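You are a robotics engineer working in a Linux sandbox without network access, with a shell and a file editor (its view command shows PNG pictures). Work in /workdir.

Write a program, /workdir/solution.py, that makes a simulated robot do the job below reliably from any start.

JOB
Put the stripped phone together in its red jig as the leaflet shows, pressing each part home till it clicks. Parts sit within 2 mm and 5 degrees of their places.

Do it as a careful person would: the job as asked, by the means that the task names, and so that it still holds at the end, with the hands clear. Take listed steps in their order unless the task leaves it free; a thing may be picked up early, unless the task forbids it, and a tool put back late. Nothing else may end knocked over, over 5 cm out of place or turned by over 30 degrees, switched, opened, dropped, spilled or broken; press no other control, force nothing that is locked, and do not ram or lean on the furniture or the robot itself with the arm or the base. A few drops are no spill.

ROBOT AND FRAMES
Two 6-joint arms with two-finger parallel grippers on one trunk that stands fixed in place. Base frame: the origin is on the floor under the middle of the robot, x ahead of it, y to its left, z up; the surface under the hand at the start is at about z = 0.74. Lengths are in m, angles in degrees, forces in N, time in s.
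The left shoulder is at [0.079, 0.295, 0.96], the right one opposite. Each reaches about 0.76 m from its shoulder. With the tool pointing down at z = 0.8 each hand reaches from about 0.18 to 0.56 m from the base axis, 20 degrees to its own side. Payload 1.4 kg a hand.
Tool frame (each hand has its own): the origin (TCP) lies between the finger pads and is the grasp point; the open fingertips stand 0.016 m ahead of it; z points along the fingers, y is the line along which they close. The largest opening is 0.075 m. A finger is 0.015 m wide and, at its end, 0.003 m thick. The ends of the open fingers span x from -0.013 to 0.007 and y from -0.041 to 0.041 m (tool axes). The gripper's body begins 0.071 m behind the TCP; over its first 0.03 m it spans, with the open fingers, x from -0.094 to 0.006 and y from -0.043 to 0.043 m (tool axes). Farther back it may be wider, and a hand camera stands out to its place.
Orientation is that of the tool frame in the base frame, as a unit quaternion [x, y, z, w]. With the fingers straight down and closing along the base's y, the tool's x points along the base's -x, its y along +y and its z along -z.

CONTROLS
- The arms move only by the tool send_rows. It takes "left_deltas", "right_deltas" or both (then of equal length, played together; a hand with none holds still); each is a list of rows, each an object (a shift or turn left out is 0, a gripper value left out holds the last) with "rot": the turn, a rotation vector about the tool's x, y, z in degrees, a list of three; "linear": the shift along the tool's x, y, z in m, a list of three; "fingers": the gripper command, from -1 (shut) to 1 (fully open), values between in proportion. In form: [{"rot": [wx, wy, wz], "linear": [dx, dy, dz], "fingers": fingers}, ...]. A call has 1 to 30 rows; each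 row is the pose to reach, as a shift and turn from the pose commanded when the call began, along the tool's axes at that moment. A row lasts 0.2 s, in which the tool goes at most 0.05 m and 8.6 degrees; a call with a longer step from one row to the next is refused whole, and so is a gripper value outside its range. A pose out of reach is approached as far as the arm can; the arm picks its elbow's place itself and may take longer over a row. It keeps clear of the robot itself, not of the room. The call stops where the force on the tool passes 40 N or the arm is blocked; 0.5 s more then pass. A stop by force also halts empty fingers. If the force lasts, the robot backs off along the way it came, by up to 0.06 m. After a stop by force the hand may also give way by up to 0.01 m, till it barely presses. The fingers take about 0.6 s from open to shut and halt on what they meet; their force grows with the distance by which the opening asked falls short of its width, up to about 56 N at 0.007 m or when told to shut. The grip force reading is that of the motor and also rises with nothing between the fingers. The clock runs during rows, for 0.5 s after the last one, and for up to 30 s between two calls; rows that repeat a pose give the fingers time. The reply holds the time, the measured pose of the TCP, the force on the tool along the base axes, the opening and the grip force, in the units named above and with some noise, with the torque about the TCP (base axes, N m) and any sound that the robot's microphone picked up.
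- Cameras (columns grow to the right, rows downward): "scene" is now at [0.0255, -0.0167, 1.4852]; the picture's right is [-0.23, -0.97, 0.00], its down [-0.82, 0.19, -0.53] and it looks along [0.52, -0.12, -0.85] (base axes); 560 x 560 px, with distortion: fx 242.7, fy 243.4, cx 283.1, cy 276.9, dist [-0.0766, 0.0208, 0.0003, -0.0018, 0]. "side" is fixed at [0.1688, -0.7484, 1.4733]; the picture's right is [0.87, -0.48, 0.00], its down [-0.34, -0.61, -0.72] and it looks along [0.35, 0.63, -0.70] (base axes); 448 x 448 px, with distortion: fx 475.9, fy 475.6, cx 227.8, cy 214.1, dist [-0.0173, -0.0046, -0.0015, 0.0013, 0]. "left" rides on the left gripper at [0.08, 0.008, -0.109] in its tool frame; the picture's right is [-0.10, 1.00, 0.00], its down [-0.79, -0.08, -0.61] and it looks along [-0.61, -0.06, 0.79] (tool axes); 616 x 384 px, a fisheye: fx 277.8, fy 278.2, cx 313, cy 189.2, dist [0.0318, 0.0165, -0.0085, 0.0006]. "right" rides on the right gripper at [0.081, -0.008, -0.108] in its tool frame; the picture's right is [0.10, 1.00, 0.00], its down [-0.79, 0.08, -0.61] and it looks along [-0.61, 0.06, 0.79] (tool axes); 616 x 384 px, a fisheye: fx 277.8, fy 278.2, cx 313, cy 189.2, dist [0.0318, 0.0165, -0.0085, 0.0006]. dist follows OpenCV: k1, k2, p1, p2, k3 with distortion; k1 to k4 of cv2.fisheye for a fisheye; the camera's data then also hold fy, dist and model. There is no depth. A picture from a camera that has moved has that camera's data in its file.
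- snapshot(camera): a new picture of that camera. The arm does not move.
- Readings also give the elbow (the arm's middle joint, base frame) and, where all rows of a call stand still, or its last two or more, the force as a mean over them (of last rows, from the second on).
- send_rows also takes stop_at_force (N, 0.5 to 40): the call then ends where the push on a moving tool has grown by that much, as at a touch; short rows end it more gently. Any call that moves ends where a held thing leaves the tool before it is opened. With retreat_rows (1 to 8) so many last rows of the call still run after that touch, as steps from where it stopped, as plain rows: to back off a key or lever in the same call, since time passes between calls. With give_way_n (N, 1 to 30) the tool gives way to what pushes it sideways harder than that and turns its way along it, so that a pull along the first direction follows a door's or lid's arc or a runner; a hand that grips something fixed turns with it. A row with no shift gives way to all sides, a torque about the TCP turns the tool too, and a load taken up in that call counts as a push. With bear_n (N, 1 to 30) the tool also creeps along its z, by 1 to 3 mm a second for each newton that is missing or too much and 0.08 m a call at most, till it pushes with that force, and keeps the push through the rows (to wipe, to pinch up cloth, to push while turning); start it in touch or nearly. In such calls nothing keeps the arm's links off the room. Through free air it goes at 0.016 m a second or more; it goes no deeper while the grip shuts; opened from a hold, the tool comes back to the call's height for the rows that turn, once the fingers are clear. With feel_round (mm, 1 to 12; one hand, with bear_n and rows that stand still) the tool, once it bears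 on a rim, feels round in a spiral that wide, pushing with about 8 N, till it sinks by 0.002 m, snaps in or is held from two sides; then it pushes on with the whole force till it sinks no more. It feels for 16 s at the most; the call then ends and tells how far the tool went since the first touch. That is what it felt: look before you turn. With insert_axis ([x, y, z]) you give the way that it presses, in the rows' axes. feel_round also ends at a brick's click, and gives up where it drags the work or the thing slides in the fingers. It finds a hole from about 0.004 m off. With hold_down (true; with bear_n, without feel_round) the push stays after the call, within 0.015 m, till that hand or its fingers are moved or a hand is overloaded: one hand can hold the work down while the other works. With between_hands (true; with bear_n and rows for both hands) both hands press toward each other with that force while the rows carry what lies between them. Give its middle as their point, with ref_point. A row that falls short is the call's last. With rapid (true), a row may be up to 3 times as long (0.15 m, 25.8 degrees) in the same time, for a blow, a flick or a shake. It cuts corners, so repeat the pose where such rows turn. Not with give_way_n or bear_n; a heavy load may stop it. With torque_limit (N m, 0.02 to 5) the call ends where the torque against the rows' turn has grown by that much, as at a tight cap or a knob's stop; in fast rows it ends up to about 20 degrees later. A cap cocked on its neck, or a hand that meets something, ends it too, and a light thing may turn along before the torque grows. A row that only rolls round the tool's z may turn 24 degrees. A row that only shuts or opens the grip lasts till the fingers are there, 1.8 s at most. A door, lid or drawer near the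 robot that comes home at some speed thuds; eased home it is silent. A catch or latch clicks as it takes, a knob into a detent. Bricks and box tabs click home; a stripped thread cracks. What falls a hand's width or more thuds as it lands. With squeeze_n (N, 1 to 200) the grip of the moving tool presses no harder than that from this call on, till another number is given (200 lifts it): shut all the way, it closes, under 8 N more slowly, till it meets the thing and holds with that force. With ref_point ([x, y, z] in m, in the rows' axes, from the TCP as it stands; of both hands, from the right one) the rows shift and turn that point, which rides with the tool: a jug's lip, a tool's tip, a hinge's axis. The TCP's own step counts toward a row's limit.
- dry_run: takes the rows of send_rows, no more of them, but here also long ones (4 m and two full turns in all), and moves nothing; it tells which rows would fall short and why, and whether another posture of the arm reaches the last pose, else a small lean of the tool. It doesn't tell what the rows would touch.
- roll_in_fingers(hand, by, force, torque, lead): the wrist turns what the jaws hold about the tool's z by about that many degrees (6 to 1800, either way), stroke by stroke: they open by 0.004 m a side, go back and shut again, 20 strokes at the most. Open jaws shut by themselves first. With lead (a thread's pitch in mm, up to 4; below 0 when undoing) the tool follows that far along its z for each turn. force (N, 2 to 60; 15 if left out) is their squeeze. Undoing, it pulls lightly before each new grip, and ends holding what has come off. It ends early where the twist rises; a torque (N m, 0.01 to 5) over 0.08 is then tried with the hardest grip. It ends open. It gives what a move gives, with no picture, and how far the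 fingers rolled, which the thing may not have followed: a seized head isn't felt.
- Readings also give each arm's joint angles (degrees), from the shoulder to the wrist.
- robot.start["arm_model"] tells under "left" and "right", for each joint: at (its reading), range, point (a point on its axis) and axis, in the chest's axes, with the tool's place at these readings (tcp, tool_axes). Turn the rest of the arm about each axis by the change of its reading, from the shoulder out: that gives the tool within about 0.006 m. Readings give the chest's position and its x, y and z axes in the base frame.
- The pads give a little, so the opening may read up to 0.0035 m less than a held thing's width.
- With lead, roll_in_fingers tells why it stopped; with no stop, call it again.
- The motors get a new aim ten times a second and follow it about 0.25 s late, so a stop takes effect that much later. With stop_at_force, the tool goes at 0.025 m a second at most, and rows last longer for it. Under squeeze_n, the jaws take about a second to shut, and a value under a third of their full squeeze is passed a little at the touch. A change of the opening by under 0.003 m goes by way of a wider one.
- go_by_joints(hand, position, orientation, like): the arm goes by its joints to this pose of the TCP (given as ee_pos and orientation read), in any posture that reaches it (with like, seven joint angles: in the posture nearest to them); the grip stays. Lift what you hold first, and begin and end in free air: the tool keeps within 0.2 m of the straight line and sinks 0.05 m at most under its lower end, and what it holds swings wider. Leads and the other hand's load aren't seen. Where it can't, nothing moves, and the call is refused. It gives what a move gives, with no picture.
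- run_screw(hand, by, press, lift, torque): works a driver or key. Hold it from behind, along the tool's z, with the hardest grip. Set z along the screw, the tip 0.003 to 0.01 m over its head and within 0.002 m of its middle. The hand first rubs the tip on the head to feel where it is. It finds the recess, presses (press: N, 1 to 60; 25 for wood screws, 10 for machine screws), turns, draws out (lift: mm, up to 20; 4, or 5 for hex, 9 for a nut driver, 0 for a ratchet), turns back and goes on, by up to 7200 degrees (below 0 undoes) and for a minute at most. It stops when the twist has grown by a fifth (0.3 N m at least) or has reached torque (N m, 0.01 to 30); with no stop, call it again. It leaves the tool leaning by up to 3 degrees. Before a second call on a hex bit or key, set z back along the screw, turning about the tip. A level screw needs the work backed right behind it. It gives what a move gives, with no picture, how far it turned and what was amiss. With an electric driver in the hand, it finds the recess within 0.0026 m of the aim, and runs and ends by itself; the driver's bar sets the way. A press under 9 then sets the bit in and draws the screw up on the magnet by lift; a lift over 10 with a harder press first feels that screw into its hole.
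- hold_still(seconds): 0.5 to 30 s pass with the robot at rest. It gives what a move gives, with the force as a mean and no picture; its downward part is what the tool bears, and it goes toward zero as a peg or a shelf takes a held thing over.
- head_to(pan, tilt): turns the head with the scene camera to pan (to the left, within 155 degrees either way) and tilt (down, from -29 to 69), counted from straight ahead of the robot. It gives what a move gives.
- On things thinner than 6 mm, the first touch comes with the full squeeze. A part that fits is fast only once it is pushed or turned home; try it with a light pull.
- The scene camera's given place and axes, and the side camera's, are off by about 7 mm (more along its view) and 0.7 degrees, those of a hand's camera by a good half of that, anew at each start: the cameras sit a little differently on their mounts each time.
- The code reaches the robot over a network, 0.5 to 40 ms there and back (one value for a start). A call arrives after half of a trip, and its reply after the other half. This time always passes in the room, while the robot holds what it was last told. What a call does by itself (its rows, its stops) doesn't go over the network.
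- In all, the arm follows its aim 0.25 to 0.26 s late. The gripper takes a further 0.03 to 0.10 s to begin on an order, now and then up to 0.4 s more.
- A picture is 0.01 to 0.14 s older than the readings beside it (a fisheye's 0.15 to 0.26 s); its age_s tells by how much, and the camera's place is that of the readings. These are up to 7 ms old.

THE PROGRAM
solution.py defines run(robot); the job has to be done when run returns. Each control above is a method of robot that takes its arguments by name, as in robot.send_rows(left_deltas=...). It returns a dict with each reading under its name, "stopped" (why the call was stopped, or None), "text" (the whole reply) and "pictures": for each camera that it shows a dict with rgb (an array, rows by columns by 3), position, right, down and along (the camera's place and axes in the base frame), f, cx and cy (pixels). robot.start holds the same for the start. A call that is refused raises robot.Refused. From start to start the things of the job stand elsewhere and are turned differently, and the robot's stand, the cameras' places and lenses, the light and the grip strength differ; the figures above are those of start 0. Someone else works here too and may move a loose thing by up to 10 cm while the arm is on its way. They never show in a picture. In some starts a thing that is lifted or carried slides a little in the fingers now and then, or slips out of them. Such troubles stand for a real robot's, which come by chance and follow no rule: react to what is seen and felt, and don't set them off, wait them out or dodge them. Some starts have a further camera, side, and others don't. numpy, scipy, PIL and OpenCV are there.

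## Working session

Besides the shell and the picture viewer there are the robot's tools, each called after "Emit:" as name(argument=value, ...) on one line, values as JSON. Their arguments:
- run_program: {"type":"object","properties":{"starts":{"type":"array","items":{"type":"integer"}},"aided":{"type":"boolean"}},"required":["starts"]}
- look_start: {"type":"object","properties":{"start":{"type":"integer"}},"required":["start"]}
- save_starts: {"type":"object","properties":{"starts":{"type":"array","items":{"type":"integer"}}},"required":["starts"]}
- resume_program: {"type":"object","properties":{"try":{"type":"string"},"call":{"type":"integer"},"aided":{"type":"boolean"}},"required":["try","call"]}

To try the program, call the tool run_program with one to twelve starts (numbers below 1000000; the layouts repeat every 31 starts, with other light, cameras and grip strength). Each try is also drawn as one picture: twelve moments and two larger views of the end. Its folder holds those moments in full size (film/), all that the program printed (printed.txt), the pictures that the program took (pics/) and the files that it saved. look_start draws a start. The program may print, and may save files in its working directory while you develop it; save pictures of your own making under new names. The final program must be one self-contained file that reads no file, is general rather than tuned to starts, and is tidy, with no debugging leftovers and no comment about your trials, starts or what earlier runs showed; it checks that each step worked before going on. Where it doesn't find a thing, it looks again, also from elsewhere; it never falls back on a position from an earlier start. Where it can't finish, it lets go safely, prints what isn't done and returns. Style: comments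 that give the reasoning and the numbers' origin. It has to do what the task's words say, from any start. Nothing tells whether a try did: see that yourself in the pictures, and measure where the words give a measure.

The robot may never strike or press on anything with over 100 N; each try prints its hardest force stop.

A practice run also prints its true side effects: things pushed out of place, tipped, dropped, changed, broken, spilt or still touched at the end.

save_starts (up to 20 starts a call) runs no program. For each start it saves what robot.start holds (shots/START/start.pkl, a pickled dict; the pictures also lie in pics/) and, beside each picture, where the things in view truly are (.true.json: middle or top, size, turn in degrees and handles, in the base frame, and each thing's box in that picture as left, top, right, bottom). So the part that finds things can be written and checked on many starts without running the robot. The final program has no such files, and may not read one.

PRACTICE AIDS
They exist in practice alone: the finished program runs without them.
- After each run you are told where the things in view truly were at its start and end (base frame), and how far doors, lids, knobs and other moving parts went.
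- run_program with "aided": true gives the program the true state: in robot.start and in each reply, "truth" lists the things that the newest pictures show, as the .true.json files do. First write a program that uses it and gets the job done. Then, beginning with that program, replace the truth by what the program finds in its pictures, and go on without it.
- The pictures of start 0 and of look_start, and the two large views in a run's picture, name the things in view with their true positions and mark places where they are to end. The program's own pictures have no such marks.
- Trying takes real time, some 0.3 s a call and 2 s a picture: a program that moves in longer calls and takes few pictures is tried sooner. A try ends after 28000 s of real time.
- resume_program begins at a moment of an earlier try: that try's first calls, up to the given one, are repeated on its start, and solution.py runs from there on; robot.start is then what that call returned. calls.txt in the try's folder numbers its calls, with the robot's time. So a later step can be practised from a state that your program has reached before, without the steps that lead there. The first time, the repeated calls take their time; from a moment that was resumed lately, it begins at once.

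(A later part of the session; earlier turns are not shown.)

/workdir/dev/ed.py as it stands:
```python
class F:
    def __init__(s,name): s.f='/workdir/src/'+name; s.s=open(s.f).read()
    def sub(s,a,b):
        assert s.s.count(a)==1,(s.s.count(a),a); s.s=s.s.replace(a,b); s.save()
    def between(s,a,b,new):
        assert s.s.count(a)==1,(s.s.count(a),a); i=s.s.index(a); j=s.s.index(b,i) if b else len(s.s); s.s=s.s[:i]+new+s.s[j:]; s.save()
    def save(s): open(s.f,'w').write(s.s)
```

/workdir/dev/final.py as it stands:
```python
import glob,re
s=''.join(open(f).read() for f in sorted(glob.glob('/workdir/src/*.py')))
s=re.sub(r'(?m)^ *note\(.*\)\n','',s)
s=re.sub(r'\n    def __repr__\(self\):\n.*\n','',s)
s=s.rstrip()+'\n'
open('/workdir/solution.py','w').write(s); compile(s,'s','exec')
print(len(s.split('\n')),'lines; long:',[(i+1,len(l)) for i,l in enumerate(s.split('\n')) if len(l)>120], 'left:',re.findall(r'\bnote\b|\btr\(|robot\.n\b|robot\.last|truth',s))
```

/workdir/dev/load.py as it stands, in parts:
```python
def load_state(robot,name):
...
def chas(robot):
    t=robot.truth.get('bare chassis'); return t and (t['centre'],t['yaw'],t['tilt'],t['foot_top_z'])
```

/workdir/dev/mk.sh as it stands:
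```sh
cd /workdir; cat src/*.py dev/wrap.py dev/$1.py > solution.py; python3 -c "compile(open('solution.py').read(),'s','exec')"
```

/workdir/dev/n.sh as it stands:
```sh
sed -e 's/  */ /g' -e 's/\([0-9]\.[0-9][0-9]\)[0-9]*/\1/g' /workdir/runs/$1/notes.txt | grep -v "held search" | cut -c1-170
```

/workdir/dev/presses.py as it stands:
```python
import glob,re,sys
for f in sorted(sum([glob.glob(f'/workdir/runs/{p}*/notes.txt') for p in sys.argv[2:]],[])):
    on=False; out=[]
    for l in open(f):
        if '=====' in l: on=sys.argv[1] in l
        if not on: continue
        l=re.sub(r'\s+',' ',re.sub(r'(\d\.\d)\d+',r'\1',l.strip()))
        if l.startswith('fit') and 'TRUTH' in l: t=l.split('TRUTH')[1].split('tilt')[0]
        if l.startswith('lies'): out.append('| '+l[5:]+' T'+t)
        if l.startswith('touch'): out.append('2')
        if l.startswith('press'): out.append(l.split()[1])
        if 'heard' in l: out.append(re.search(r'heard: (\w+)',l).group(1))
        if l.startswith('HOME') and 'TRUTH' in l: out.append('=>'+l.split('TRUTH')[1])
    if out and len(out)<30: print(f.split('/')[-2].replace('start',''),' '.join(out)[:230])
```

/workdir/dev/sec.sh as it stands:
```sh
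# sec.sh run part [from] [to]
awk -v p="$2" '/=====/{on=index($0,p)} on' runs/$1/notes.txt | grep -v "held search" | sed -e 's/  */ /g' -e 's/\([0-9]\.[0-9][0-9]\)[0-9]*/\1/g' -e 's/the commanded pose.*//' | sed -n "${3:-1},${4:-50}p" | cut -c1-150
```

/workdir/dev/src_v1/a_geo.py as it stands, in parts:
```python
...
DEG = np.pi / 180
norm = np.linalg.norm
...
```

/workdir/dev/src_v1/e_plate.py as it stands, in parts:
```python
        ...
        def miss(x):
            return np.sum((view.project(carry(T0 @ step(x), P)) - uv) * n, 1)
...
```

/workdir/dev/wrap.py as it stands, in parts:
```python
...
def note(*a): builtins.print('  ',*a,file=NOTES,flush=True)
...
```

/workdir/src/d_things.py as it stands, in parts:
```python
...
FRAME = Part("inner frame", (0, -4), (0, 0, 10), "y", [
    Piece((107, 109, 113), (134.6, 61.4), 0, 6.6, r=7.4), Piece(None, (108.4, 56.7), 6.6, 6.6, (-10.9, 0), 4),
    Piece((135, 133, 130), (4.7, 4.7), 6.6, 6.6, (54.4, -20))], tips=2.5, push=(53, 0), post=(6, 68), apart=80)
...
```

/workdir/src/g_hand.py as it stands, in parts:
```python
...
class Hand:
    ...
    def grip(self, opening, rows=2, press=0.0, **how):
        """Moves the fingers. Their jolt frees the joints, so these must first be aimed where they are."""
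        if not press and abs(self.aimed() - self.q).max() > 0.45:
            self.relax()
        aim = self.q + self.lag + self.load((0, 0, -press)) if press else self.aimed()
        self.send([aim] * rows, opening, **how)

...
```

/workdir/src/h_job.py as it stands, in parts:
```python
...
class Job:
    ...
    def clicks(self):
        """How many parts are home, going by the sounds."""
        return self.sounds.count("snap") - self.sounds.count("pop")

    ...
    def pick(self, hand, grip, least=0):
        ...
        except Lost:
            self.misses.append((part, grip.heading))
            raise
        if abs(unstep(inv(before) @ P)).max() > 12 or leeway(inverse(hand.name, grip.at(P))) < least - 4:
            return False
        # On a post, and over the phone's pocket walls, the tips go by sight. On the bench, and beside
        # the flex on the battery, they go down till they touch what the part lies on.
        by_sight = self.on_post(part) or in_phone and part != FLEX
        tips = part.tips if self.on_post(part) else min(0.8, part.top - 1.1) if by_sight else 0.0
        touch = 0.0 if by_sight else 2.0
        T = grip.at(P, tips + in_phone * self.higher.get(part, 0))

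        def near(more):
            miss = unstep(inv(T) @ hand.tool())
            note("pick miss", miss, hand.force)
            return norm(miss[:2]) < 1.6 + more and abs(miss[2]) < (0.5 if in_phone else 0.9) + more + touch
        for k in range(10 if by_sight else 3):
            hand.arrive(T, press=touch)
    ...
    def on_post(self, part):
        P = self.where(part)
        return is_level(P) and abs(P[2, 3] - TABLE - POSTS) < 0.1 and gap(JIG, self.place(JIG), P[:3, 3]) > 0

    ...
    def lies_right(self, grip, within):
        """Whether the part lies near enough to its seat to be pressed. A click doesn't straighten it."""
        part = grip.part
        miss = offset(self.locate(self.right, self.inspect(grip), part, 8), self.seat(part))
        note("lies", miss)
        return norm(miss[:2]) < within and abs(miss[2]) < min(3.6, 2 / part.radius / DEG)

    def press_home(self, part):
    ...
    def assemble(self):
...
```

```bash
cd /workdir; sed -n 535,565p src/h_job.py; sh dev/sec.sh 037_start110 frame 1 80; sh dev/sec.sh 037_start88 frame 1 40
```

```text
                break
            # Friction allows no small corrections, so the hand comes down afresh till it is near enough.
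            for k in range(12):
                hand.arrive(shifted(self.seat(part), z=height) @ inv(held))
                if self.snapped() or near(0.65 + 0.05 * k):
                    break
                height += 0.3 * hand.touches()
            hand.relax()
        self.let_go(hand, 7)
        note("opened", unstep(inv(self.seat(part)) @ hand.tool() @ held))
        hand.send(hand.rise(20))

    def stance(self, grip):
        """Tool axes for pressing. Leaning tips would tip a small part, so the hand stands as upright
        as it can; with the wrist rolled sideways it reaches 50 mm farther."""
        point = shifted(self.seat(grip.part) @ grip.part.push, z=25)[:3, 3]
        out = point - FOOT["right"]
        heading = np.arctan2(out[1], out[0]) / DEG
        own = wrap(yaw_of(self.seat(grip.part)) + grip.heading - heading)
        for lean, roll in product(range(40), (own, np.copysign(95, own))):
            R = upright(heading, lean) @ turn(2, -roll)
            if leeway(inverse("right", tip_at(R, point))) > 10:
                return R
        raise Setback(f"the {grip.part.name}'s seat is out of reach")

    def inspect(self, grip):
        """A picture of the part at its seat, from the stance in which it is pressed."""
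        point = carry(self.seat(grip.part), (0, 0, grip.part.height + 10))
        self.right.arrive(tip_at(self.stance(grip), point), CHASSIS + 10, opening=min(75, grip.width + 12))
        return self.look(self.right)

 ===== ['inner frame'] 330 827.0 10
 stage inner frame [ 539.2 -393.61 753. ] -113.77 Grip(0, -12, 10)
 look 332 right ['large rest'] innov [2.02 1.8 3.36]
 locate inner frame 0.45 [ 0. -0. 0.]
 fit [-0.34 -0.14 0.09] 13.0 tilt [0. 0.14] TRUTH abs [ 554. -375.] yaw -112.0 tilt 0 z [13. 19.]
 pick miss [-0.35 1.44 -0.32 -0.17 0.24 -0.11] [-0.2 -1.2 1.4]
 pick miss [-1.37 1.39 -1.23 -0.27 0.18 -0.06] [-0.5 0.4 -0.4]
 closed 61.6 16.6 [-1.36 1.26 -1.01 -0.27 0.17 -0.06]
 in hand [ 1.36 -0.14 1.36 -0.04 -0.35 -0.14] 61.6
 look 337 right ['jig'] innov [ 0.88 -1.88 -0.32]
 miss [ 3.12 -1.85 8.53 -0.39 -0.66 -0.2 ] [-3.5 -1.2 0.1] TRUTH [ 3. -2. 0.] tilt 1 z [17. 25.]
 miss [-0.35 -1.14 5.63 -0.13 -0.1 -0. ] [-4.5 -0.8 0.5] 
 miss [-0.04 1.1 7.18 0.21 -0.09 0.12] [ 1.3 -0.5 -0.1] 
 miss [-0.42 -0.18 7.35 0.17 0.06 -0.2 ] [1.9 0.8 0.6] 
 in hand [ 1.28 -0.14 1.37 0.04 -0.45 -0.11] 61.6
 look 342 right ['jig'] innov [-1.26 -0.08 -1.74]
 miss [ 0.21 -1.78 4.41 -0. -0.14 -0.08] [ 4.9 0.3 -1.1] TRUTH [ 0. -2. 0.] tilt 0 z [14. 21.]
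 miss [-0.75 -1.29 6.87 0.02 0.02 0.08] [ 2. -0.2 0. ] 
 miss [0.02 0.95 8.74 0.35 0.03 0.2 ] [1. 0.4 0.7] 
 miss [-0.23 0.71 8.68 -0.06 0.11 0.08] [ 0.2 -0.5 1.3] 
 miss [-0.5 -0.23 6.12 -0.08 0.1 -0.08] [0.9 0.5 1.1] 
 in hand [ 1.29 -0.14 1.37 0.03 -0.41 -0.12] 61.6
 look 348 right ['jig'] innov [0.07 0.43 0.19]
 miss [-0.07 -0.4 6.31 -0.01 0.32 -0.18] [ 1.4 -0.2 0.4] TRUTH [-1. 0. 0.] tilt 1 z [15. 23.]
 opened [ 0.61 -3.19 0.94 -0.58 0.23 -0.2 ]
 look 353 right ['jig'] innov [-0.78 -0.54 -0.11]
 locate inner frame 0.77 [ 0. 0. -2.]
 fit [ 0.21 -0.08 -1.33] 12.0 tilt [0. 0.4] TRUTH [ 0. -1. -1.] tilt 0 z [12. 18.]
 lies [ 0.14 -0.48 -1.51]
 look 355 right ['jig', 'large rest'] innov [0.31 0.1 1.6 ]
 touch [-0.61 -1.46 -2.1 ] [-2.2 -0.9 1.7] lean 0
 press 4 [-1.17 -1.95 -2.98] [-4.6 -0.6 3.5]
 press 6 [-1.39 -2.04 -3.63] [-1.9 -0.7 6.3]
 press 9 [-1. -1.89 -4.84] [2.4 0.6 9.8]
 [360 send_rows] ['heard: snap']
 press 13 [-2.66 -1.53 -6.49] [-2.1 -1.4 12.9]
 [361 send_rows] ['heard: pop']
 look 363 right ['jig'] innov [-0.98 -0.81 -1.24]
 locate inner frame 0.79 [0. 0. 0.]
 fit [-0.17 -0.05 0.09] 12.0 tilt [0. 0.4] TRUTH [ 0. -1. -1.] tilt 0 z [12. 18.]
 lies [-0.03 -0.53 -1.42]
 look 365 right ['jig', 'large rest'] innov [2.6 1.18 1.24]
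 touch [-0.9 -0.29 -2.23] [-0.4 0.1 2.6] lean 0
 press 4 [-0.92 -0.3 -2.93] [2.4 0.2 5.2]
 [368 send_rows] ['heard: snap']
 press 6 [-0.65 -0.61 -3.88] [3.8 0.8 8. ]
 HOME? ['snap', 'pop', 'snap'] TRUTH [ 0. -1. -1.] tilt 1 z [10. 18.]
 ===== ['inner frame'] 337 834.3 10
 stage inner frame [ 472.83 -373.74 753. ] -111.72 Grip(180, 8, -20)
 look 339 right ['large rest'] innov [-0.03 0.89 1.76]
 locate inner frame 0.66 [ 0. -0. 0.]
 fit [ 0.85 -0.57 0.04] 13.0 tilt [0. 0.33] TRUTH abs [ 479. -370.] yaw -111.0 tilt 0 z [13. 19.]
 pick miss [-0.04 0.97 -0.25 0.08 -0.07 -0.04] [0.8 0.8 0.6]
 pick miss [-0.13 1.1 -0.44 0.09 -0.06 0.03] [-1.8 0.1 0.7]
 closed 61.19 15.8 [-0.27 1.04 -0.52 0.09 -0.06 0.03]
 in hand [ 0.04 0.2 2.17 0.22 -0.07 0. ] 61.19
 look 344 right ['jig'] innov [1.45 0.68 1.61]
 miss [-0.82 0.21 13.75 0.54 -0.03 0.1 ] [-1. -1.1 -1.1] TRUTH [-1. -1. 0.] tilt 0 z [20. 28.]
 miss [-0. 0.18 9.53 0.03 -0.06 -0.1 ] [-0.6 -0.6 0.7] 
 miss [ 0.31 -0.07 5.6 0.12 -0.13 -0.11] [-2. -1.1 0.2] 
 miss [-0.12 0.99 8.33 0.11 0.03 -0.11] [2.5 0.7 1.5] 
 miss [ 0.03 0.09 8.39 -0.05 0.19 0.06] [ 0.5 -0.5 1.2] 
 in hand [ 0.13 0.23 2.23 0.21 -0.09 -0.02] 61.19
 look 350 right ['jig'] innov [-1.36 0.32 -2.1 ]
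 miss [ 0.34 -1.08 6.62 -0.34 0.07 0.04] [0.7 0.7 0.3] TRUTH [ 0. -1. 0.] tilt 1 z [15. 23.]
 miss [ 0.18 -0.79 6.49 -0.01 0.08 0.1 ] [-0.2 0.7 1.3] 
 miss [-0.09 -0.9 6.26 -0.02 -0.08 -0.14] [ 0.3 0. -0.7] 
 miss [ 0.06 1.43 7.49 -0.02 0.08 -0.06] [ 0.1 -0.1 0.7] 
 miss [ 0.5 1.15 8.33 -0.02 0.25 0.18] [-0.2 0.3 1.7] 
 miss [-0.76 -0.8 7.63 -0.25 0.16 0.2 ] [-0.4 -0.6 0.8] 
 miss [-0.22 -0.34 6.03 -0.16 -0.25 0.12] [-0.2 -0.2 0.4] 
 in hand [-1.92 0.09 -0.07 -0.3 0.3 0.31] 61.0
 look 358 right ['jig'] innov [ 0.19 -0.18 -0.38]
 miss [-1.81 -0.43 2.84 -0.7 0.13 0.45] [-0.5 0.1 0.4] TRUTH [0. 0. 0.] tilt 1 z [11. 21.]
 miss [ 1.93 -0.89 6.43 -0.17 0.07 0.08] [1.6 0.1 0.8] 
 miss [-0.14 0.37 7.36 0.25 -0. 0.05] [1.3 0.7 1.9] 
 in hand [-2.01 0.02 -0.17 -0.3 0.42 0.31] 61.0
 look 362 right ['jig'] innov [-0.18 0.73 -0.05]
 miss [-0.18 0.18 7.73 0.08 0.14 0.02] [-1.9 -1.4 -0.1] TRUTH [1. 0. 0.] tilt 1 z [17. 25.]
 opened [-0.81 1.16 9.33 0.32 0.22 0. ]
 look 366 right ['jig'] innov [-0.72 -0.18 -0.26]
 locate inner frame 0.75 [-1.79 0. 2. ]
 fit [-0.13 -0.16 1.41] 12.0 tilt [0. 0.35] TRUTH [0. 0. 1.] tilt 0 z [12. 18.]
 lies [-0.31 0.02 1.43]
 look 368 right ['jig'] innov [ 0.33 1.07 -0.25]
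 touch [-0.44 0.48 -2.72] [-0.3 -0.6 2.3] lean 0
 press 4 [-1.01 1.16 -3.61] [-3.7 -1. 5.1]
```

```bash
cd /workdir; cat dev/wrap.py dev/e7.py dev/load.py dev/e14.py dev/state.py; sed -n 1,40p src/a_geo.py
```

```text
import pickle, time, builtins
NOTES=open('notes.txt','w')
def note(*a): builtins.print('  ',*a,file=NOTES,flush=True)
def print(*a): note('>>',*a); builtins.print(*a)
LOG=[]
class Proxy:
    def __init__(s,r):
        s._r=r; s.start=r.start; s.Refused=r.Refused; s.tag='start'; s.last=r.start; s.truth={}; s.n=0; s.t0=time.time(); s.real={}
        LOG.append(('start',dict(r.start),None)); s._truth(r.start)
    def _truth(s,r):
        for t in r.get('truth') or []: s.truth[t['name']]=t
    def __getattr__(s,name):
        f=getattr(s._r,name)
        def g(**kw):
            t=time.time(); r=f(**kw); s.n+=1; s._truth(r)
            a=s.real.setdefault(name,[0,0.]); a[0]+=1; a[1]+=time.time()-t
            ex=[l for l in r['text'].split('\n') if not l.startswith(('left_','right_','chest','head','clock','left joints allow','right joints allow'))]
            if name!='snapshot':
                s.last=r
                if ex: note('[%d %s]'%(s.n,name),ex)
            LOG.append((s.tag,{**s.last,**r},(name,kw)))
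            return r
        return g
final_run=run
def run(robot):
    p=Proxy(robot); np.set_printoptions(precision=2,suppress=True,linewidth=200)
    try: main(p)
    finally:
        note('real time',round(time.time()-p.t0),{k:(v[0],round(v[1])) for k,v in p.real.items()},'clock',p.last['clock'])
        pickle.dump(LOG,open('log.pkl','wb'))
def true_pose(robot,name,z=None):
    t=robot.truth[name]; return flat(t['centre'][0]*1e3,t['centre'][1]*1e3,t['foot_top_z'][0]*1e3 if z is None else z,t['yaw'])
NAMES={MACRO:'macro camera',CAMERA:'main camera',BOARD:'green main board',SHIELD:'copper shield',SPEAKER:'black loudspeaker',CHARGER:'blue charging board',MOTOR:'vibration motor',BATTERY:'white phone battery',FLEX:'orange flex strip',COVER:'black board cover',FRAME:'silver inner frame',PANEL:'grey back panel',BEZEL:'twin lens bezel'}
def tr(robot,part,job):
    t=robot.truth.get(NAMES[part]); c=robot.truth.get('bare chassis')
    if not t: return ''
    P=true_pose(robot,NAMES[part]); z=np.array(t['foot_top_z'])*1e3-740
    if c and norm((P-true_pose(robot,'bare chassis'))[:2,3])<100:
        return 'TRUTH %s tilt %s z %s'%(offset(P,true_pose(robot,'bare chassis',740)@part.seat),t['tilt'],z)
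    return 'TRUTH abs %s yaw %s tilt %s z %s'%(P[:2,3],t['yaw'],t['tilt'],z)
def main(robot): final_run(robot)
def load_state(robot,name):
    G=globals()
    class U(pickle.Unpickler):
        def persistent_load(s,p):
            if p[0]=='robot': return robot
            if p[0]=='g': return G[p[1]]
            if p[0]=='post': return G[p[1]].post
            if p[0]=='back': return G[p[1]].on_back
            return G[p[1]].upsets[p[2]]
    return U(open(f'/workdir/dev/states/{name}.pkl','rb')).load()
def chas(robot):
    t=robot.truth.get('bare chassis'); return t and (t['centre'],t['yaw'],t['tilt'],t['foot_top_z'])
def load_state(robot,name):
    G=globals()
    class U(pickle.Unpickler):
        def persistent_load(s,p):
            if p[0]=='robot': return robot
            if p[0]=='g': return G[p[1]]
            if p[0]=='post': return G[p[1]].post
            if p[0]=='back': return G[p[1]].on_back
            return G[p[1]].upsets[p[2]]
    return U(open(f'/workdir/dev/states/{name}.pkl','rb')).load()
def chas(robot):
    t=robot.truth.get('bare chassis'); return t and (t['centre'],t['yaw'],t['tilt'],t['foot_top_z'])
def true_off(robot):
    t=robot.truth['bare chassis']; return np.array([t['centre'][0]*1e3-578,t['centre'][1]*1e3+140,t['yaw']+90,t['tilt'],*(np.array(t['foot_top_z'])*1e3-740)])
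def displace(job,x,y,yaw):
    hand=job.right; grip=Grip(FRAME,0,-8,57); jig=job.place(JIG)
    T=grip.at(shifted(jig,z=8),0)
    hand.arrive(shifted(T,z=15),CARRY,opening=75); job.look(hand); jig=job.place(JIG); T=grip.at(shifted(jig,z=8),0)
    hand.arrive(T,press=2); hand.grip(55,7,press=2,squeeze_n=30); note('grip',grip,hand.opening)
    hold=inv(jig)@hand.tool()
    hand.arrive(shifted(jig@flat(x,y,0,yaw),z=4)@hold); hand.grip(75,3); hand.send(hand.rise(30))
def main(robot):
    job=load_state(robot,'030_start79_211'); job.higher={}
    fp=Job.find_phone
    def f(self):
        P=fp(self); jig=self.place(JIG)
        note('FOUND',robot.n,(P-jig)[:3,3],wrap(yaw_of(P)-yaw_of(jig)),'TRUE',true_off(robot)); return P
    Job.find_phone=f
    job.reseat_phone(SHIELD)
    for o in [(0,7,0),(0,-6,0),(6,0,0),(-4,4,4),(0,3,-6)]:
        note('=====',o)
        try:
            job.recover(); displace(job,*o); job.reseat_phone(SHIELD)
        except Setback as e: note('>>',e)
        if abs(true_off(robot)[:3]).max()>1: break
    note('===== go on'); job.attempt(8,job.fit,SHIELD); job.attempt(2,job.mend); note(job.sounds,[p.name for p in job.fitted])
# python3 dev/state.py RUN N : the job's state after call N, for resume harnesses
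import sys,pickle
exec(open('/workdir/dev/rp.py').read())
run,N=sys.argv[1],int(sys.argv[2]); jobs=[]
def hook(G,R):
    init=G['Job'].__init__
    def f(s,r): init(s,r); jobs.append(s)
    G['Job'].__init__=f
G=replay(run,N+1,hook); job=jobs[0]
class P(pickle.Pickler):
    def persistent_id(s,o):
        if isinstance(o,G['Proxy']): return ('robot',)
        if isinstance(o,type) and G.get(o.__name__) is o and o.__module__=='builtins' and o.__name__ in('Job','Hand','Reckoning','Places','Grip','View'): return ('g',o.__name__)
        if isinstance(o,G['Thing']):
            for k,v in G.items():
                if v is o: return ('g',k)
            for k,v in G.items():
                if isinstance(v,G['Part']):
                    if v.post is o: return ('post',k)
                    if v.on_back is o: return ('back',k)
                    for i,u in enumerate(v.upsets):
                        if u is o: return ('upset',k,i)
            raise Exception(o.name)
P(open(f'/workdir/dev/states/{run}_{N}.pkl','wb')).dump(job); print('saved',[p.name for p in job.fitted])
"""Puts the stripped phone together in its jig. Lengths are in mm, angles in degrees, forces in N.

The head camera finds the jig and the two rests with the parts. The arms' readings are several mm and
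degrees off, so every picture from a hand fits the rims of these three plates, and a Kalman filter
learns from that where the hands truly are. Each part, in the leaflet's order, is then found on its
post, taken (by way of the bare bench if the right hand can't take it as its seat needs), measured in
the fingers, let go just over its seat, looked at, and pressed till it is heard to click. A part that
has slipped or been moved is looked for, and one that has fallen upside down is turned over.
"""
import re
from collections import UserDict
from itertools import islice, product

import cv2
import numpy as np
from scipy.ndimage import gaussian_filter1d, median
from scipy.optimize import linprog
from scipy.spatial.transform import Rotation
from scipy.special import ndtr

# ---------------------------------------------------------------- geometry

TABLE = 740.0                       # height of the bench, from the task sheet
DOWN = np.diag([-1.0, 1.0, -1.0])   # tool axes with the fingers straight down
DEG = np.pi / 180
norm = np.linalg.norm


def turn(axis, angle):
    """Rotation about base axis 0, 1 or 2."""
    c, s = np.cos(angle * DEG), np.sin(angle * DEG)
    i, j = (axis + 1) % 3, (axis + 2) % 3
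    R = np.eye(3)
    R[i, i], R[i, j], R[j, i], R[j, j] = c, -s, s, c
    return R


def pose(R=None, p=(0, 0, 0)):
    T = np.eye(4)
    if R is not None:
```

```bash
cd /workdir; python3 dev/presses.py panel 025 026 037; sh dev/n.sh 037_start110 | tail -75
```

```text
025_0 | [-0.8 0.1 -0.0] T [0. 0. 0.]  snap 2 => [0. 0. 0.] tilt 0 z [17. 19.]
025_12 | [ 0.0 -0.2 -0.0] T [0. 0. 0.]  2 snap 4 => [0. 0. 0.] tilt 0 z [17. 19.]
025_14 snap | [ 0.2 -0.0 0.1] T [0. 0. 0.]  2 4 6 9 13 | [ 0.3 -0.5 0.2] T [ 0. -1. 0.]  2 4 6 9 13 => [ 0. -1. 0.] tilt 0 z [17. 19.] snap => [0. 0. 0.] tilt 0 z [17. 19.]
025_24 | [-0.7 0.1 0.0] T [-1. 0. 0.]  snap 2 => [0. 0. 0.] tilt 0 z [17. 19.]
025_25 | [ 0.2 -0.1 -0.0] T [-1. 0. 0.]  2 snap 4 => [0. 0. 0.] tilt 0 z [17. 19.]
025_28 | [-0.4 0.6 -0.3] T [0. 1. 0.]  2 snap 4 => [0. 0. 0.] tilt 0 z [17. 19.]
025_9 | [-0.0 0.7 0.0] T [0. 0. 0.]  snap 2 => [0. 0. 0.] tilt 2 z [17. 21.]
026_33 | [-0.0 -0.3 0.1] T [0. 0. 0.]  snap 2 => [0. 0. 0.] tilt 0 z [17. 19.]
026_38 | [ 0.6 -0.5 0.1] T [1. 0. 0.]  snap 2 => [0. 0. 0.] tilt 0 z [17. 19.]
026_40 | [-0.3 -0.3 0.0] T [0. 0. 0.]  snap 2 => [0. 0. 0.] tilt 0 z [17. 19.]
026_43 | [ 0.2 -0.6 -0.1] T [ 0. -1. 0.]  snap 2 => [ 0. 0. -1.] tilt 0 z [17. 19.]
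026_46 | [ 0.5 -0.0 -0.1] T [0. 0. 0.]  snap 2 => [0. 0. 0.] tilt 0 z [17. 19.]
026_56 | [ 0.4 -0.6 -0.0] T [ 0. -1. 0.]  snap 2 => [0. 0. 0.] tilt 0 z [17. 19.]
026_58 | [ 0.1 -0.2 0.0] T [0. 0. 0.]  snap 2 => [0. 0. 0.] tilt 0 z [17. 19.]
026_61 | [0.2 2.3 0.3] T [1. 3. 0.]  2 snap 4 => [0. 0. 0.] tilt 0 z [17. 19.]
037_110 | [ 0.3 -0.7 -0.2] T [ 0. -1. 0.]  snap 2 => [ 0. -1. 0.] tilt 1 z [17. 20.]
037_64 | [-0.1 -0.4 -0.1] T [0. 0. 0.]  2 snap 4 => [0. 0. 0.] tilt 0 z [17. 19.]
037_76 | [ 0.5 -0.3 0.1] T [0. 0. 0.]  snap 2 => [0. 0. 0.] tilt 0 z [17. 19.]
037_82 | [ 0.5 -0.4 0.0] T [0. 0. 0.]  snap 2 => [0. 0. 0.] tilt 0 z [17. 19.]
037_83 | [-0.3 0.5 -0.3] T [0. 1. 0.]  snap 2 => [0. 0. 0.] tilt 0 z [17. 19.]
037_84 | [ 0.3 -0.3 -0.2] T [1. 0. 0.]  2 snap 4 => [0. 0. 0.] tilt 0 z [17. 19.]
037_85 | [-0.3 -0.2 -0.0] T [0. 0. 0.]  2 snap 4 => [0. 0. 0.] tilt 0 z [17. 19.]
037_87 | [ 0.4 -0.1 0.0] T [0. 0. 0.]  snap 2 => [0. 0. 0.] tilt 0 z [17. 19.]
037_88 | [-0.2 -0.5 0.1] T [ 0. -1. 0.]  snap 2 => [0. 0. 0.] tilt 0 z [17. 19.]
037_91 | [-0.0 -0.1 0.0] T [0. 0. 0.]  2 snap 4 => [0. 0. 0.] tilt 0 z [17. 19.]
 look 392 right ['jig'] innov [-0.58 0.84 -0.45]
 miss [-0.24 -0.26 4.38 -0.02 0.08 -0.05] [-0.9 -1.9 2.3] TRUTH [0. 0. 0.] tilt 0 z [20. 23.]
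 opened [-0.36 0.17 3.66 0.06 0.16 -0.08]
 look 396 right ['jig'] innov [-0.83 0.04 -1.73]
 locate back panel 0.85 [-0. 0. 0.]
 fit [ 0.59 -0.5 -0.2 ] 18.5 tilt [0. 0.77] TRUTH [ 0. -1. 0.] tilt 1 z [18. 22.]
 lies [ 0.35 -0.76 -0.25]
 [398 send_rows] ['heard: snap']
 touch [-1.34 0.93 -2.19] [2.7 2. 3.8] lean 3
 HOME? ['snap'] TRUTH [ 0. -1. 0.] tilt 1 z [17. 20.]
 ===== ['lens bezel'] 399 965.3 12
 stage lens bezel [443.77 89.57 753. ] -89.86 None
 relay left Grip(90, 0, 0)
 look 402 left ['small rest'] innov [-0.55 0.15 -0.02]
 locate lens bezel 0.58 [-0. 0. -0.]
 fit [ 0.28 0.5 -0.43] 13.0 tilt [0. 0.07] TRUTH abs [446. 99.] yaw -88.0 tilt 0 z [13. 15.]
 pick miss [ 0.45 0.28 -0.13 -0.19 -0.06 -0.2 ] [0.4 0.1 1. ]
 pick miss [ 0.66 -0.02 -0.44 -0.18 -0.18 -0.09] [ 2. -0.9 -0.8]
 closed 29.3 16.4 [ 1.05 0.19 0.17 -0.3 0.05 -0.09]
 spot [370. -75.] -75.0 77.75
 stage lens bezel [371.47 -75.31 740. ] -75.17 Grip(90, 16, 0)
 look 410 right ['small rest'] innov [ 0.03 0.03 -0.82]
 locate lens bezel 0.65 [-3. 1. -0.]
 fit [-2.86 0.51 0.04] 0.0 tilt [0. 0.54] TRUTH abs [378. -66.] yaw -73.0 tilt 0 z [0. 2.]
 pick miss [-0.01 0.87 0.02 0. -0.04 0.06] [-0.9 -1.1 4. ]
 pick miss [-0.01 0.87 0.02 0. -0.04 0.06] [-0.9 -1.1 4. ]
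 closed 29.0 15.8 [ 0.02 1.17 0.11 0.01 -0.04 0.06]
 in hand [ 0.07 0.8 0.15 -0.01 -0.07 0.46] 29.0
 look 414 right ['jig'] innov [ 0.15 -1.26 -0.31]
 miss [ 1.5 1.94 8.69 0.4 -0.18 0.06] [-0.8 -1.2 0.7] TRUTH [1. 1.8 0. ] tilt 0 z [26. 28.]
 miss [-0.42 0.59 6.39 -0.06 0.19 -0.14] [-0.8 -0.2 0. ] 
 miss [ 0.06 0.4 6.82 0.18 0.17 -0.02] [ 0.5 -1. 0.9] 
 miss [ 0.72 -1.27 2.94 -0.06 -0.3 0.04] [-2.7 -0.9 0.8] 
 miss [-0.25 -0.23 4.16 0.05 0.17 -0.02] [1.4 1. 1.3] 
 in hand [ 0.08 1.1 0.25 -0.06 -0.02 0.32] 29.0
 look 420 right ['jig'] innov [-0.41 0.22 -0.82]
 miss [-0.34 -0.07 2.95 0.03 0.27 -0.01] [3.1 0.4 1.2] TRUTH [-1. -0.2 0. ] tilt 1 z [20. 22.]
 [421 send_rows] ['heard: pop']
 opened [-0.95 -0. 1.92 0.15 0.51 -0.1 ]
 look 424 right ['jig'] innov [ 0.57 -2.11 -1.04]
 locate lens bezel 0.83 [1.5 1. 2.8]
 fit [1.24 0.84 0.6 ] 19.5 tilt [0. 0.16] TRUTH [ 0. -0.2 1. ] tilt 0 z [21. 23.]
 lies [0.9 0.77 0.6 ]
 [426 send_rows] ['heard: snap']
 touch [-1.36 -0.59 -1.73] [-0.8 -0.2 3.4] lean 3
 HOME? ['pop', 'snap'] TRUTH [ 0. -0.2 1. ] tilt 0 z [20. 22.]
 mend back panel
 look 430 right ['jig'] innov [-0.72 0.47 -1.23]
 locate back panel 0.82 [-2.44 -1.3 0. ]
 fit [-0.04 -0.25 -0.07] 18.5 tilt [0. 0.15] TRUTH [0. 0. 0.] tilt 0 z [18. 20.]
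 touch [ 0.55 0.68 -0.61] [2.1 1.7 4.1] lean 3
 press 4 [-0.01 1.27 -1.28] [-0.2 -0.8 4.4]
 press 6 [-0.33 1.56 -2.39] [-1.9 -0.4 8.2]
 press 9 [-1.32 1.59 -3.74] [-2.1 -1. 9.4]
 press 13 [-1.82 2.25 -4.9 ] [ 0.4 0.2 13.5]
 mend lens bezel
 look 440 right ['jig'] innov [ 0.58 -1.97 -0.91]
 locate lens bezel 0.82 [ 0.93 -0.08 0. ]
 fit [1.11 0.04 0.96] 19.5 tilt [0. 0.05] TRUTH [ 0. -1.2 1. ] tilt 0 z [20. 22.]
 touch [0.43 0.04 0.21] [-1.9 -1.4 2.8] lean 3
 press 4 [ 0.41 -0.25 -0.38] [-0.6 -0.7 5.8]
 press 6 [ 0.42 0.05 -1.28] [4.5 1. 7.2]
 ===== [] 445 1089.9 12
 look 448 left ['small rest'] innov [ 0.34 -0.1 0.5 ]
 handle Grip(90, 0, 0) 25.6
 pulled [ -8.41 -11.49 -1.31] [ 1.4 -0.3 1. ] 25.6
 look 456 left ['small rest'] innov [-0.56 0.17 0.35]
 rest at [-11.2 -10.79 -1.81]
 look 459 right ['large rest', 'jig'] innov [1.02 2.47 2.69]
 handle Grip(90, 0, 0) 49.7
 pulled [ 6.55 -14.96 -2.44] [ 0.2 -0.3 0.8] 49.7
 look 467 right ['large rest', 'jig'] innov [0.6 0.02 0.61]
 rest at [ 6.87 -14.35 -3.29]
 >> Not sure: a part popped out and wasn't heard to go home again.
 real time 1190 {'go_by_joints': (4, 4), 'snapshot': (89, 160), 'send_rows': (375, 925)} clock 1145.4
```

```bash
cd /workdir; ls -la runs/037_start110 runs/037_start88; cat dev/rp.py; sed -n 345,356p runs/037_start110/calls.txt | cut -c1-150; sed -n 360,368p runs/037_start88/calls.txt | cut -c1-150; df -h /workdir | tail -1; nproc; free -g
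```

```text
runs/037_start110:
total 68532
drwxr-xr-x   4 agent agent     4096 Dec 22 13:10 .
drwxr-xr-x 119 agent agent     4096 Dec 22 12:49 ..
-rw-r--r--   1 agent agent    10134 Jan  1  1970 calls.txt
drwxr-xr-x   2 agent agent     4096 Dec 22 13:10 film
-rw-r--r--   1 agent agent  1055662 Jan  1  1970 film.png
-rw-r--r--   1 agent agent 68934714 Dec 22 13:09 log.pkl
-rw-r--r--   1 agent agent    33393 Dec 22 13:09 notes.txt
drwxr-xr-x   2 agent agent    12288 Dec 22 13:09 pics
-rw-r--r--   1 agent agent      200 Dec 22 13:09 printed.txt
-rw-r--r--   1 agent agent   101244 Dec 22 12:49 solution.py

runs/037_start88:
total 62072
drwxr-xr-x   4 agent agent     4096 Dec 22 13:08 .
drwxr-xr-x 119 agent agent     4096 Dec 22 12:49 ..
-rw-r--r--   1 agent agent     9236 Jan  1  1970 calls.txt
drwxr-xr-x   2 agent agent     4096 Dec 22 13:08 film
-rw-r--r--   1 agent agent  1035660 Jan  1  1970 film.png
-rw-r--r--   1 agent agent 62344854 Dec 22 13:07 log.pkl
-rw-r--r--   1 agent agent    33629 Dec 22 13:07 notes.txt
drwxr-xr-x   2 agent agent     4096 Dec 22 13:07 pics
-rw-r--r--   1 agent agent      112 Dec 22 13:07 printed.txt
-rw-r--r--   1 agent agent   101244 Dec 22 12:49 solution.py
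# replay a run's own solution.py against its log; hooks get (index, hand, view)
import glob,pickle,sys,io,contextlib
import numpy as np
class Done(Exception): pass
class Replay:
    class Refused(Exception): pass
    def __init__(s,L,stop=10**9): s.L=L; s.i=0; s.start=L[0][1]; s.stop=stop
    def __getattr__(s,name):
        def g(**kw):
            s.i+=1
            if s.i>=min(len(s.L),s.stop): raise Done()
            t,r,c=s.L[s.i]
            assert c[0]==name,(s.i,c[0],name)
            return r
        return g
def replay(run,stop=10**9,hook=None,quiet=True,src=None):
    d=f"/workdir/runs/{run}"
    L=pickle.load(open(d+'/log.pkl','rb'))
    G={}; exec((src or open(d+'/solution.py').read()).replace("open('notes.txt','w')","open('/tmp/notes.txt','w')"),G)
    R=Replay(L,stop); P=G['Proxy'](R)
    if hook: hook(G,R)
    try:
        with contextlib.redirect_stdout(io.StringIO() if quiet else sys.stdout): G['main'](P)
    except Done: pass
    return G
345 860.5 s send_rows
346 863.0 s send_rows
347 864.0 s send_rows
348 864.0 s snapshot
349 865.3 s send_rows
350 866.2 s send_rows
351 867.1 s send_rows
352 870.5 s send_rows
353 870.5 s snapshot
354 874.4 s send_rows
355 874.4 s snapshot
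356 877.5 s send_rows
360 883.6 s send_rows
361 884.5 s send_rows
362 884.5 s snapshot
363 886.2 s send_rows
364 887.1 s send_rows
365 890.6 s send_rows
366 890.6 s snapshot
367 894.9 s send_rows
368 894.9 s snapshot
/dev/vda        252G  3.5G   78G   5% /
2
               total        used        free      shared  buff/cache   available
Mem:               3           0           2           0           0           3
Swap:              0           0           0
```

```bash
cd /workdir; export OMP_NUM_THREADS=1 OPENBLAS_NUM_THREADS=1
python3 - <<'E'
exec(open('/workdir/dev/ed.py').read())
f=F('h_job.py')
f.sub('''        return norm(miss[:2]) < within and abs(miss[2]) < min(3.6, 2 / part.radius / DEG)
''','''        # Turned by more than a degree, the frame catches on the chassis' walls and may pop out later.
        most = 0.95 if part is FRAME else min(3.6, 2 / part.radius / DEG)
        return norm(miss[:2]) < within and abs(miss[2]) < most
''')
f.sub('''        tips = part.tips if self.on_post(part) else min(0.8, part.top - 1.1) if by_sight else 0.0
''','''        tips = part.tips if self.on_post(part) else max(part.tips, min(0.8, part.top - 1.1)) if by_sight else 0.0
''')
E
grep -n "most = 0.95\|tips = part.tips" src/h_job.py
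(python3 dev/state.py 037_start110 351 &  python3 dev/state.py 037_start88 364; wait); ls dev/states
```

```text
392:        tips = part.tips if self.on_post(part) else max(part.tips, min(0.8, part.top - 1.1)) if by_sight else 0.0
729:        most = 0.95 if part is FRAME else min(3.6, 2 / part.radius / DEG)
saved ['macro camera', 'main camera', 'main board', 'copper shield', 'loudspeaker', 'charging board', 'vibration motor', 'battery', 'flex strip', 'board cover']
saved ['macro camera', 'main camera', 'main board', 'copper shield', 'loudspeaker', 'charging board', 'vibration motor', 'battery', 'flex strip', 'board cover']
030_start79_211.pkl
037_start110_351.pkl
037_start88_364.pkl
```

```bash
cd /workdir; cat dev/load.py > dev/e15.py; cat >> dev/e15.py <<'E'
def main(robot):
    job=load_state(robot,'037_start110_351' if robot.start['clock']<880 else '037_start88_364')
    lr=Job.lies_right; count=[0]
    def f(self,grip,within):
        ok=lr(self,grip,within); note('CH',chas(robot),ok)
        if grip.part is FRAME and count[0]<4:
            count[0]+=1; return False
        return ok
    Job.lies_right=f
    job.assemble(); note(job.sounds,job.clicks())
E
sh dev/mk.sh e15
```

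```text
(no output)
```

Emit:
resume_program(try="037_start110", call=351, aided=true)

```text
start 110: the program ran to its end; ended at 1246 s after 185 calls; force stops 0; side effects: none; picture: runs/038_start110/film.png
truly, at the start (base frame, m): main camera middle [0.459, 0.048, 0.755], turned -69.0 degrees; green main board middle [0.488, 0.125, 0.755], turned -69.0 degrees; copper shield middle [0.591, 0.032, 0.754], turned -69.0 degrees; vibration motor middle [0.437, 0.106, 0.755], turned -69.0 degrees; blue charging board middle [0.532, 0.009, 0.754], turned -69.0 degrees; black loudspeaker middle [0.547, 0.148, 0.755], turned -69.0 degrees; white phone battery middle [0.492, -0.294, 0.755], turned -112.0 degrees; orange flex strip middle [0.452, -0.392, 0.754], turned -112.0 degrees; black board cover middle [0.568, 0.089, 0.756], turned -69.0 degrees; silver inner frame middle [0.554, -0.375, 0.756], turned -112.0 degrees; grey back panel middle [0.643, -0.412, 0.754], turned -112.0 degrees; twin lens bezel middle [0.51, 0.067, 0.754], turned -69.0 degrees; small parts rest middle [0.517, 0.07, 0.746], turned -69.0 degrees; bare chassis middle [0.578, -0.14, 0.75], turned -90.0 degrees; orange plug middle [0.479, 0.523, 0.745], turned -90.0 degrees; large parts rest middle [0.557, -0.377, 0.746], turned -112.0 degrees
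truly, at the end (base frame, m): main camera middle [0.56, -0.084, 0.753], turned -90.0 degrees; green main board middle [0.586, -0.095, 0.752], turned -90.0 degrees; copper shield middle [0.59, -0.089, 0.754], turned -90.0 degrees; blue charging board middle [0.574, -0.194, 0.752], turned -90.0 degrees; black loudspeaker middle [0.595, -0.194, 0.753], turned -90.0 degrees; white phone battery middle [0.578, -0.149, 0.753], turned -90.0 degrees; orange flex strip middle [0.575, -0.149, 0.754], turned -90.0 degrees; black board cover middle [0.578, -0.095, 0.754], turned -90.0 degrees; silver inner frame middle [0.578, -0.14, 0.754], turned -90.0 degrees; grey back panel middle [0.578, -0.14, 0.758], turned -90.0 degrees; twin lens bezel middle [0.56, -0.092, 0.76], turned -90.0 degrees; bare chassis middle [0.578, -0.14, 0.75], turned -90.0 degrees; small parts rest middle [0.454, 0.1, 0.746], turned -88.0 degrees; orange plug middle [0.479, 0.523, 0.745], turned -90.0 degrees; large parts rest middle [0.507, -0.383, 0.746], turned -129.0 degrees; phone leaflet middle [0.924, -0.101, 0.873], turned -87.0 degrees
```

```bash
cd /workdir; sh dev/n.sh 038_start110 | grep -v " miss \|look\|in hand" | cut -c1-140
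```

```text
 ===== ['inner frame'] 0 867.1 10
 locate inner frame 0.77 [ 1.79 0. -2. ]
 fit [ 0.45 -0.14 -1.34] 12.0 tilt [0. 0.28] TRUTH [ 0. -1. -1.] tilt 0 z [12. 18.]
 lies [ 0.39 -0.55 -1.52]
 CH ([0.57, -0.14, 0.75], -90.0, 0, [0.74, 0.75]) False
 stage inner frame [ 570.55 -155.62 752. ] -93.28 Grip(0, -24, 0)
 locate inner frame 0.72 [-1.79 0. -0. ]
 fit [-0.65 -0.15 -0.03] 12.0 tilt [0. 0.29] TRUTH [ 0. -1. -1.] tilt 0 z [12. 18.]
 closed 61.19 16.8 [ 0.6 0.81 0.06 -0.03 0.08 -0.19]
 opened [ 0.29 -0.9 6.01 -0.22 -0.3 -0.05]
 locate inner frame 0.8 [0. 0. 0.]
 fit [-0.44 -0.22 -0.01] 12.0 tilt [0. 0.34] TRUTH [0. 0. 0.] tilt 0 z [12. 18.]
 lies [ 0.11 -0.21 0. ]
 CH ([0.57, -0.14, 0.75], -90.0, 0, [0.74, 0.75]) True
 stage inner frame [ 570.94 -155.29 752. ] -91.75 Grip(0, -12, 10)
 locate inner frame 0.79 [ 0. -0. 0.]
 fit [ 0.55 -0.14 0.02] 12.0 tilt [0. 0.25] TRUTH [0. 0. 0.] tilt 0 z [12. 18.]
 closed 61.3 16.3 [-1.54 0.17 1.42 0.04 -0.23 0.03]
 opened [ 0.79 -0.33 7.82 -0.14 -0.12 -0.09]
 locate inner frame 0.75 [0. 0. 0.]
 fit [-0.07 -0.72 0.03] 12.0 tilt [0. 0.19] TRUTH [0. 0. 0.] tilt 0 z [12. 18.]
 lies [ 0.19 -0.15 -0.06]
 CH ([0.57, -0.14, 0.75], -90.0, 0, [0.74, 0.75]) True
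 stage inner frame [ 571.06 -155.27 752. ] -91.81 Grip(0, -12, 10)
 locate inner frame 0.79 [0. 0. 0.]
 fit [ 0.3 -0.14 -0. ] 12.0 tilt [0. 0.36] TRUTH [0. 0. 0.] tilt 0 z [12. 18.]
 closed 61.3 16.5 [-1.23 0.04 3.5 -0.39 0.18 -0.04]
 opened [ 0.84 -0.97 4.71 -0.38 0.02 -0.19]
 locate inner frame 0.81 [0. 0. 0.]
 fit [-0.82 -0.03 0.05] 12.0 tilt [0. 0.4] TRUTH [0. 0. 0.] tilt 0 z [12. 18.]
 lies [-0.19 -0.03 -0.08]
 CH ([0.57, -0.14, 0.75], -90.0, 0, [0.74, 0.75]) True
 stage inner frame [ 571.25 -154.8 752. ] -91.83 Grip(0, -12, 10)
 locate inner frame 0.79 [0. 0. 0.]
 fit [ 0.72 -0.13 -0.07] 12.0 tilt [0. 0.34] TRUTH [0. 0. 0.] tilt 0 z [12. 18.]
 closed 61.40 16.5 [-0.64 0.39 0.34 0.08 -0.06 0.03]
 opened [ 0.83 -2.45 3.67 -0.18 -0.13 0.07]
 locate inner frame 0.78 [0. 0. 0.]
 fit [-0.19 -0.31 -0.01] 12.0 tilt [0. 0.2] TRUTH [0. 0. 0.] tilt 0 z [12. 18.]
 lies [ 0.38 -0.21 0.02]
 CH ([0.57, -0.14, 0.75], -90.0, 0, [0.74, 0.75]) True
 [129 send_rows] ['heard: snap']
 touch [ 0.42 0.04 -0.51] [-3.7 -0.2 4.2] lean 0
 HOME? ['snap'] TRUTH [0. 0. 0.] tilt 0 z [10. 17.]
 ===== ['back panel'] 130 1113.0 11
 pull by -70 0 -20
 handle Grip(90, 0, 0) 49.8
 pulled [-4.52 15.6 2.26] [ 0.7 -0.1 -0.3] 49.8
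 rest at [-8.75 16.35 3.56]
 stage back panel [ 561.99 -455.99 753. ] -130.45 Grip(180, 28, -10)
 locate back panel 0.7 [1.79 0. 0. ]
 fit [0.57 0.73 0.19] 13.0 tilt [0. 0.17] TRUTH abs [ 579. -441.] yaw -129.0 tilt 0 z [13. 15.]
 closed 60.90 16.1 [ 0.6 0.18 -0.14 -0.22 -0.07 -0.03]
 opened [ 0.23 -1.33 2.42 0.23 0.01 -0.1 ]
 locate back panel 0.86 [-0. -0. 0.]
 fit [ 0.21 -0.41 -0.1 ] 18.5 tilt [0. 0.08] TRUTH [ 0. -1. 0.] tilt 0 z [18. 20.]
 lies [-0.04 -0.6 -0.2 ]
 CH ([0.57, -0.14, 0.75], -90.0, 0, [0.74, 0.75]) True
 touch [-2.25 -0.05 -2.37] [-5.3 -3.2 2.9] lean 3
 [164 send_rows] ['heard: snap']
 press 4 [-2.51 0.54 -4.06] [-3.6 -1.7 4.5]
 HOME? ['snap'] TRUTH [0. 0. 0.] tilt 0 z [17. 19.]
 ===== ['lens bezel'] 165 1188.2 12
 stage lens bezel [443.85 89.71 753. ] -89.84 None
 relay left Grip(90, 0, 0)
 locate lens bezel 0.55 [-0. 0.5 -0. ]
 fit [ 0.55 0.83 -1.2 ] 13.0 tilt [0. 0.07] TRUTH abs [446. 99.] yaw -88.0 tilt 0 z [13. 15.]
 closed 29.3 15.9 [-0.23 -0.05 -0.02 0.01 0.08 0.07]
 spot [370. -75.] -75.0 77.75
 stage lens bezel [369.9 -76.51 740. ] -74.93 Grip(90, 16, 0)
 locate lens bezel 0.63 [-2.5 0.5 2.81]
 fit [-2.54 0.08 1.66] 0.0 tilt [0. 0.38] TRUTH abs [375. -68.] yaw -72.0 tilt 0 z [0. 2.]
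 closed 29.0 16.1 [-1.13 1.82 1.13 0.26 0.59 0.27]
 [182 send_rows] ['heard: snap']
 opened [ 0.77 -0.15 2.22 -0.04 0.16 -0.14]
 HOME? ['snap'] TRUTH [ 0. -0.2 0. ] tilt 0 z [19. 21.]
 ===== [] 185 1245.6 13
 ['snap', 'snap', 'snap', 'snap', 'snap', 'snap', 'snap', 'snap', 'snap', 'snap', 'snap', 'snap', 'snap'] 13
 real time 402 {'send_rows': (151, 331), 'snapshot': (34, 56)} clock 1245.6
```

```bash
cd /workdir; python3 dev/final.py; cp solution.py dev/final_v2.py; rm -rf dev/src_v2; cp -r src dev/src_v2; python3 -m pyflakes solution.py 2>/dev/null | head
```

```text
1891 lines; long: [] left: []
```

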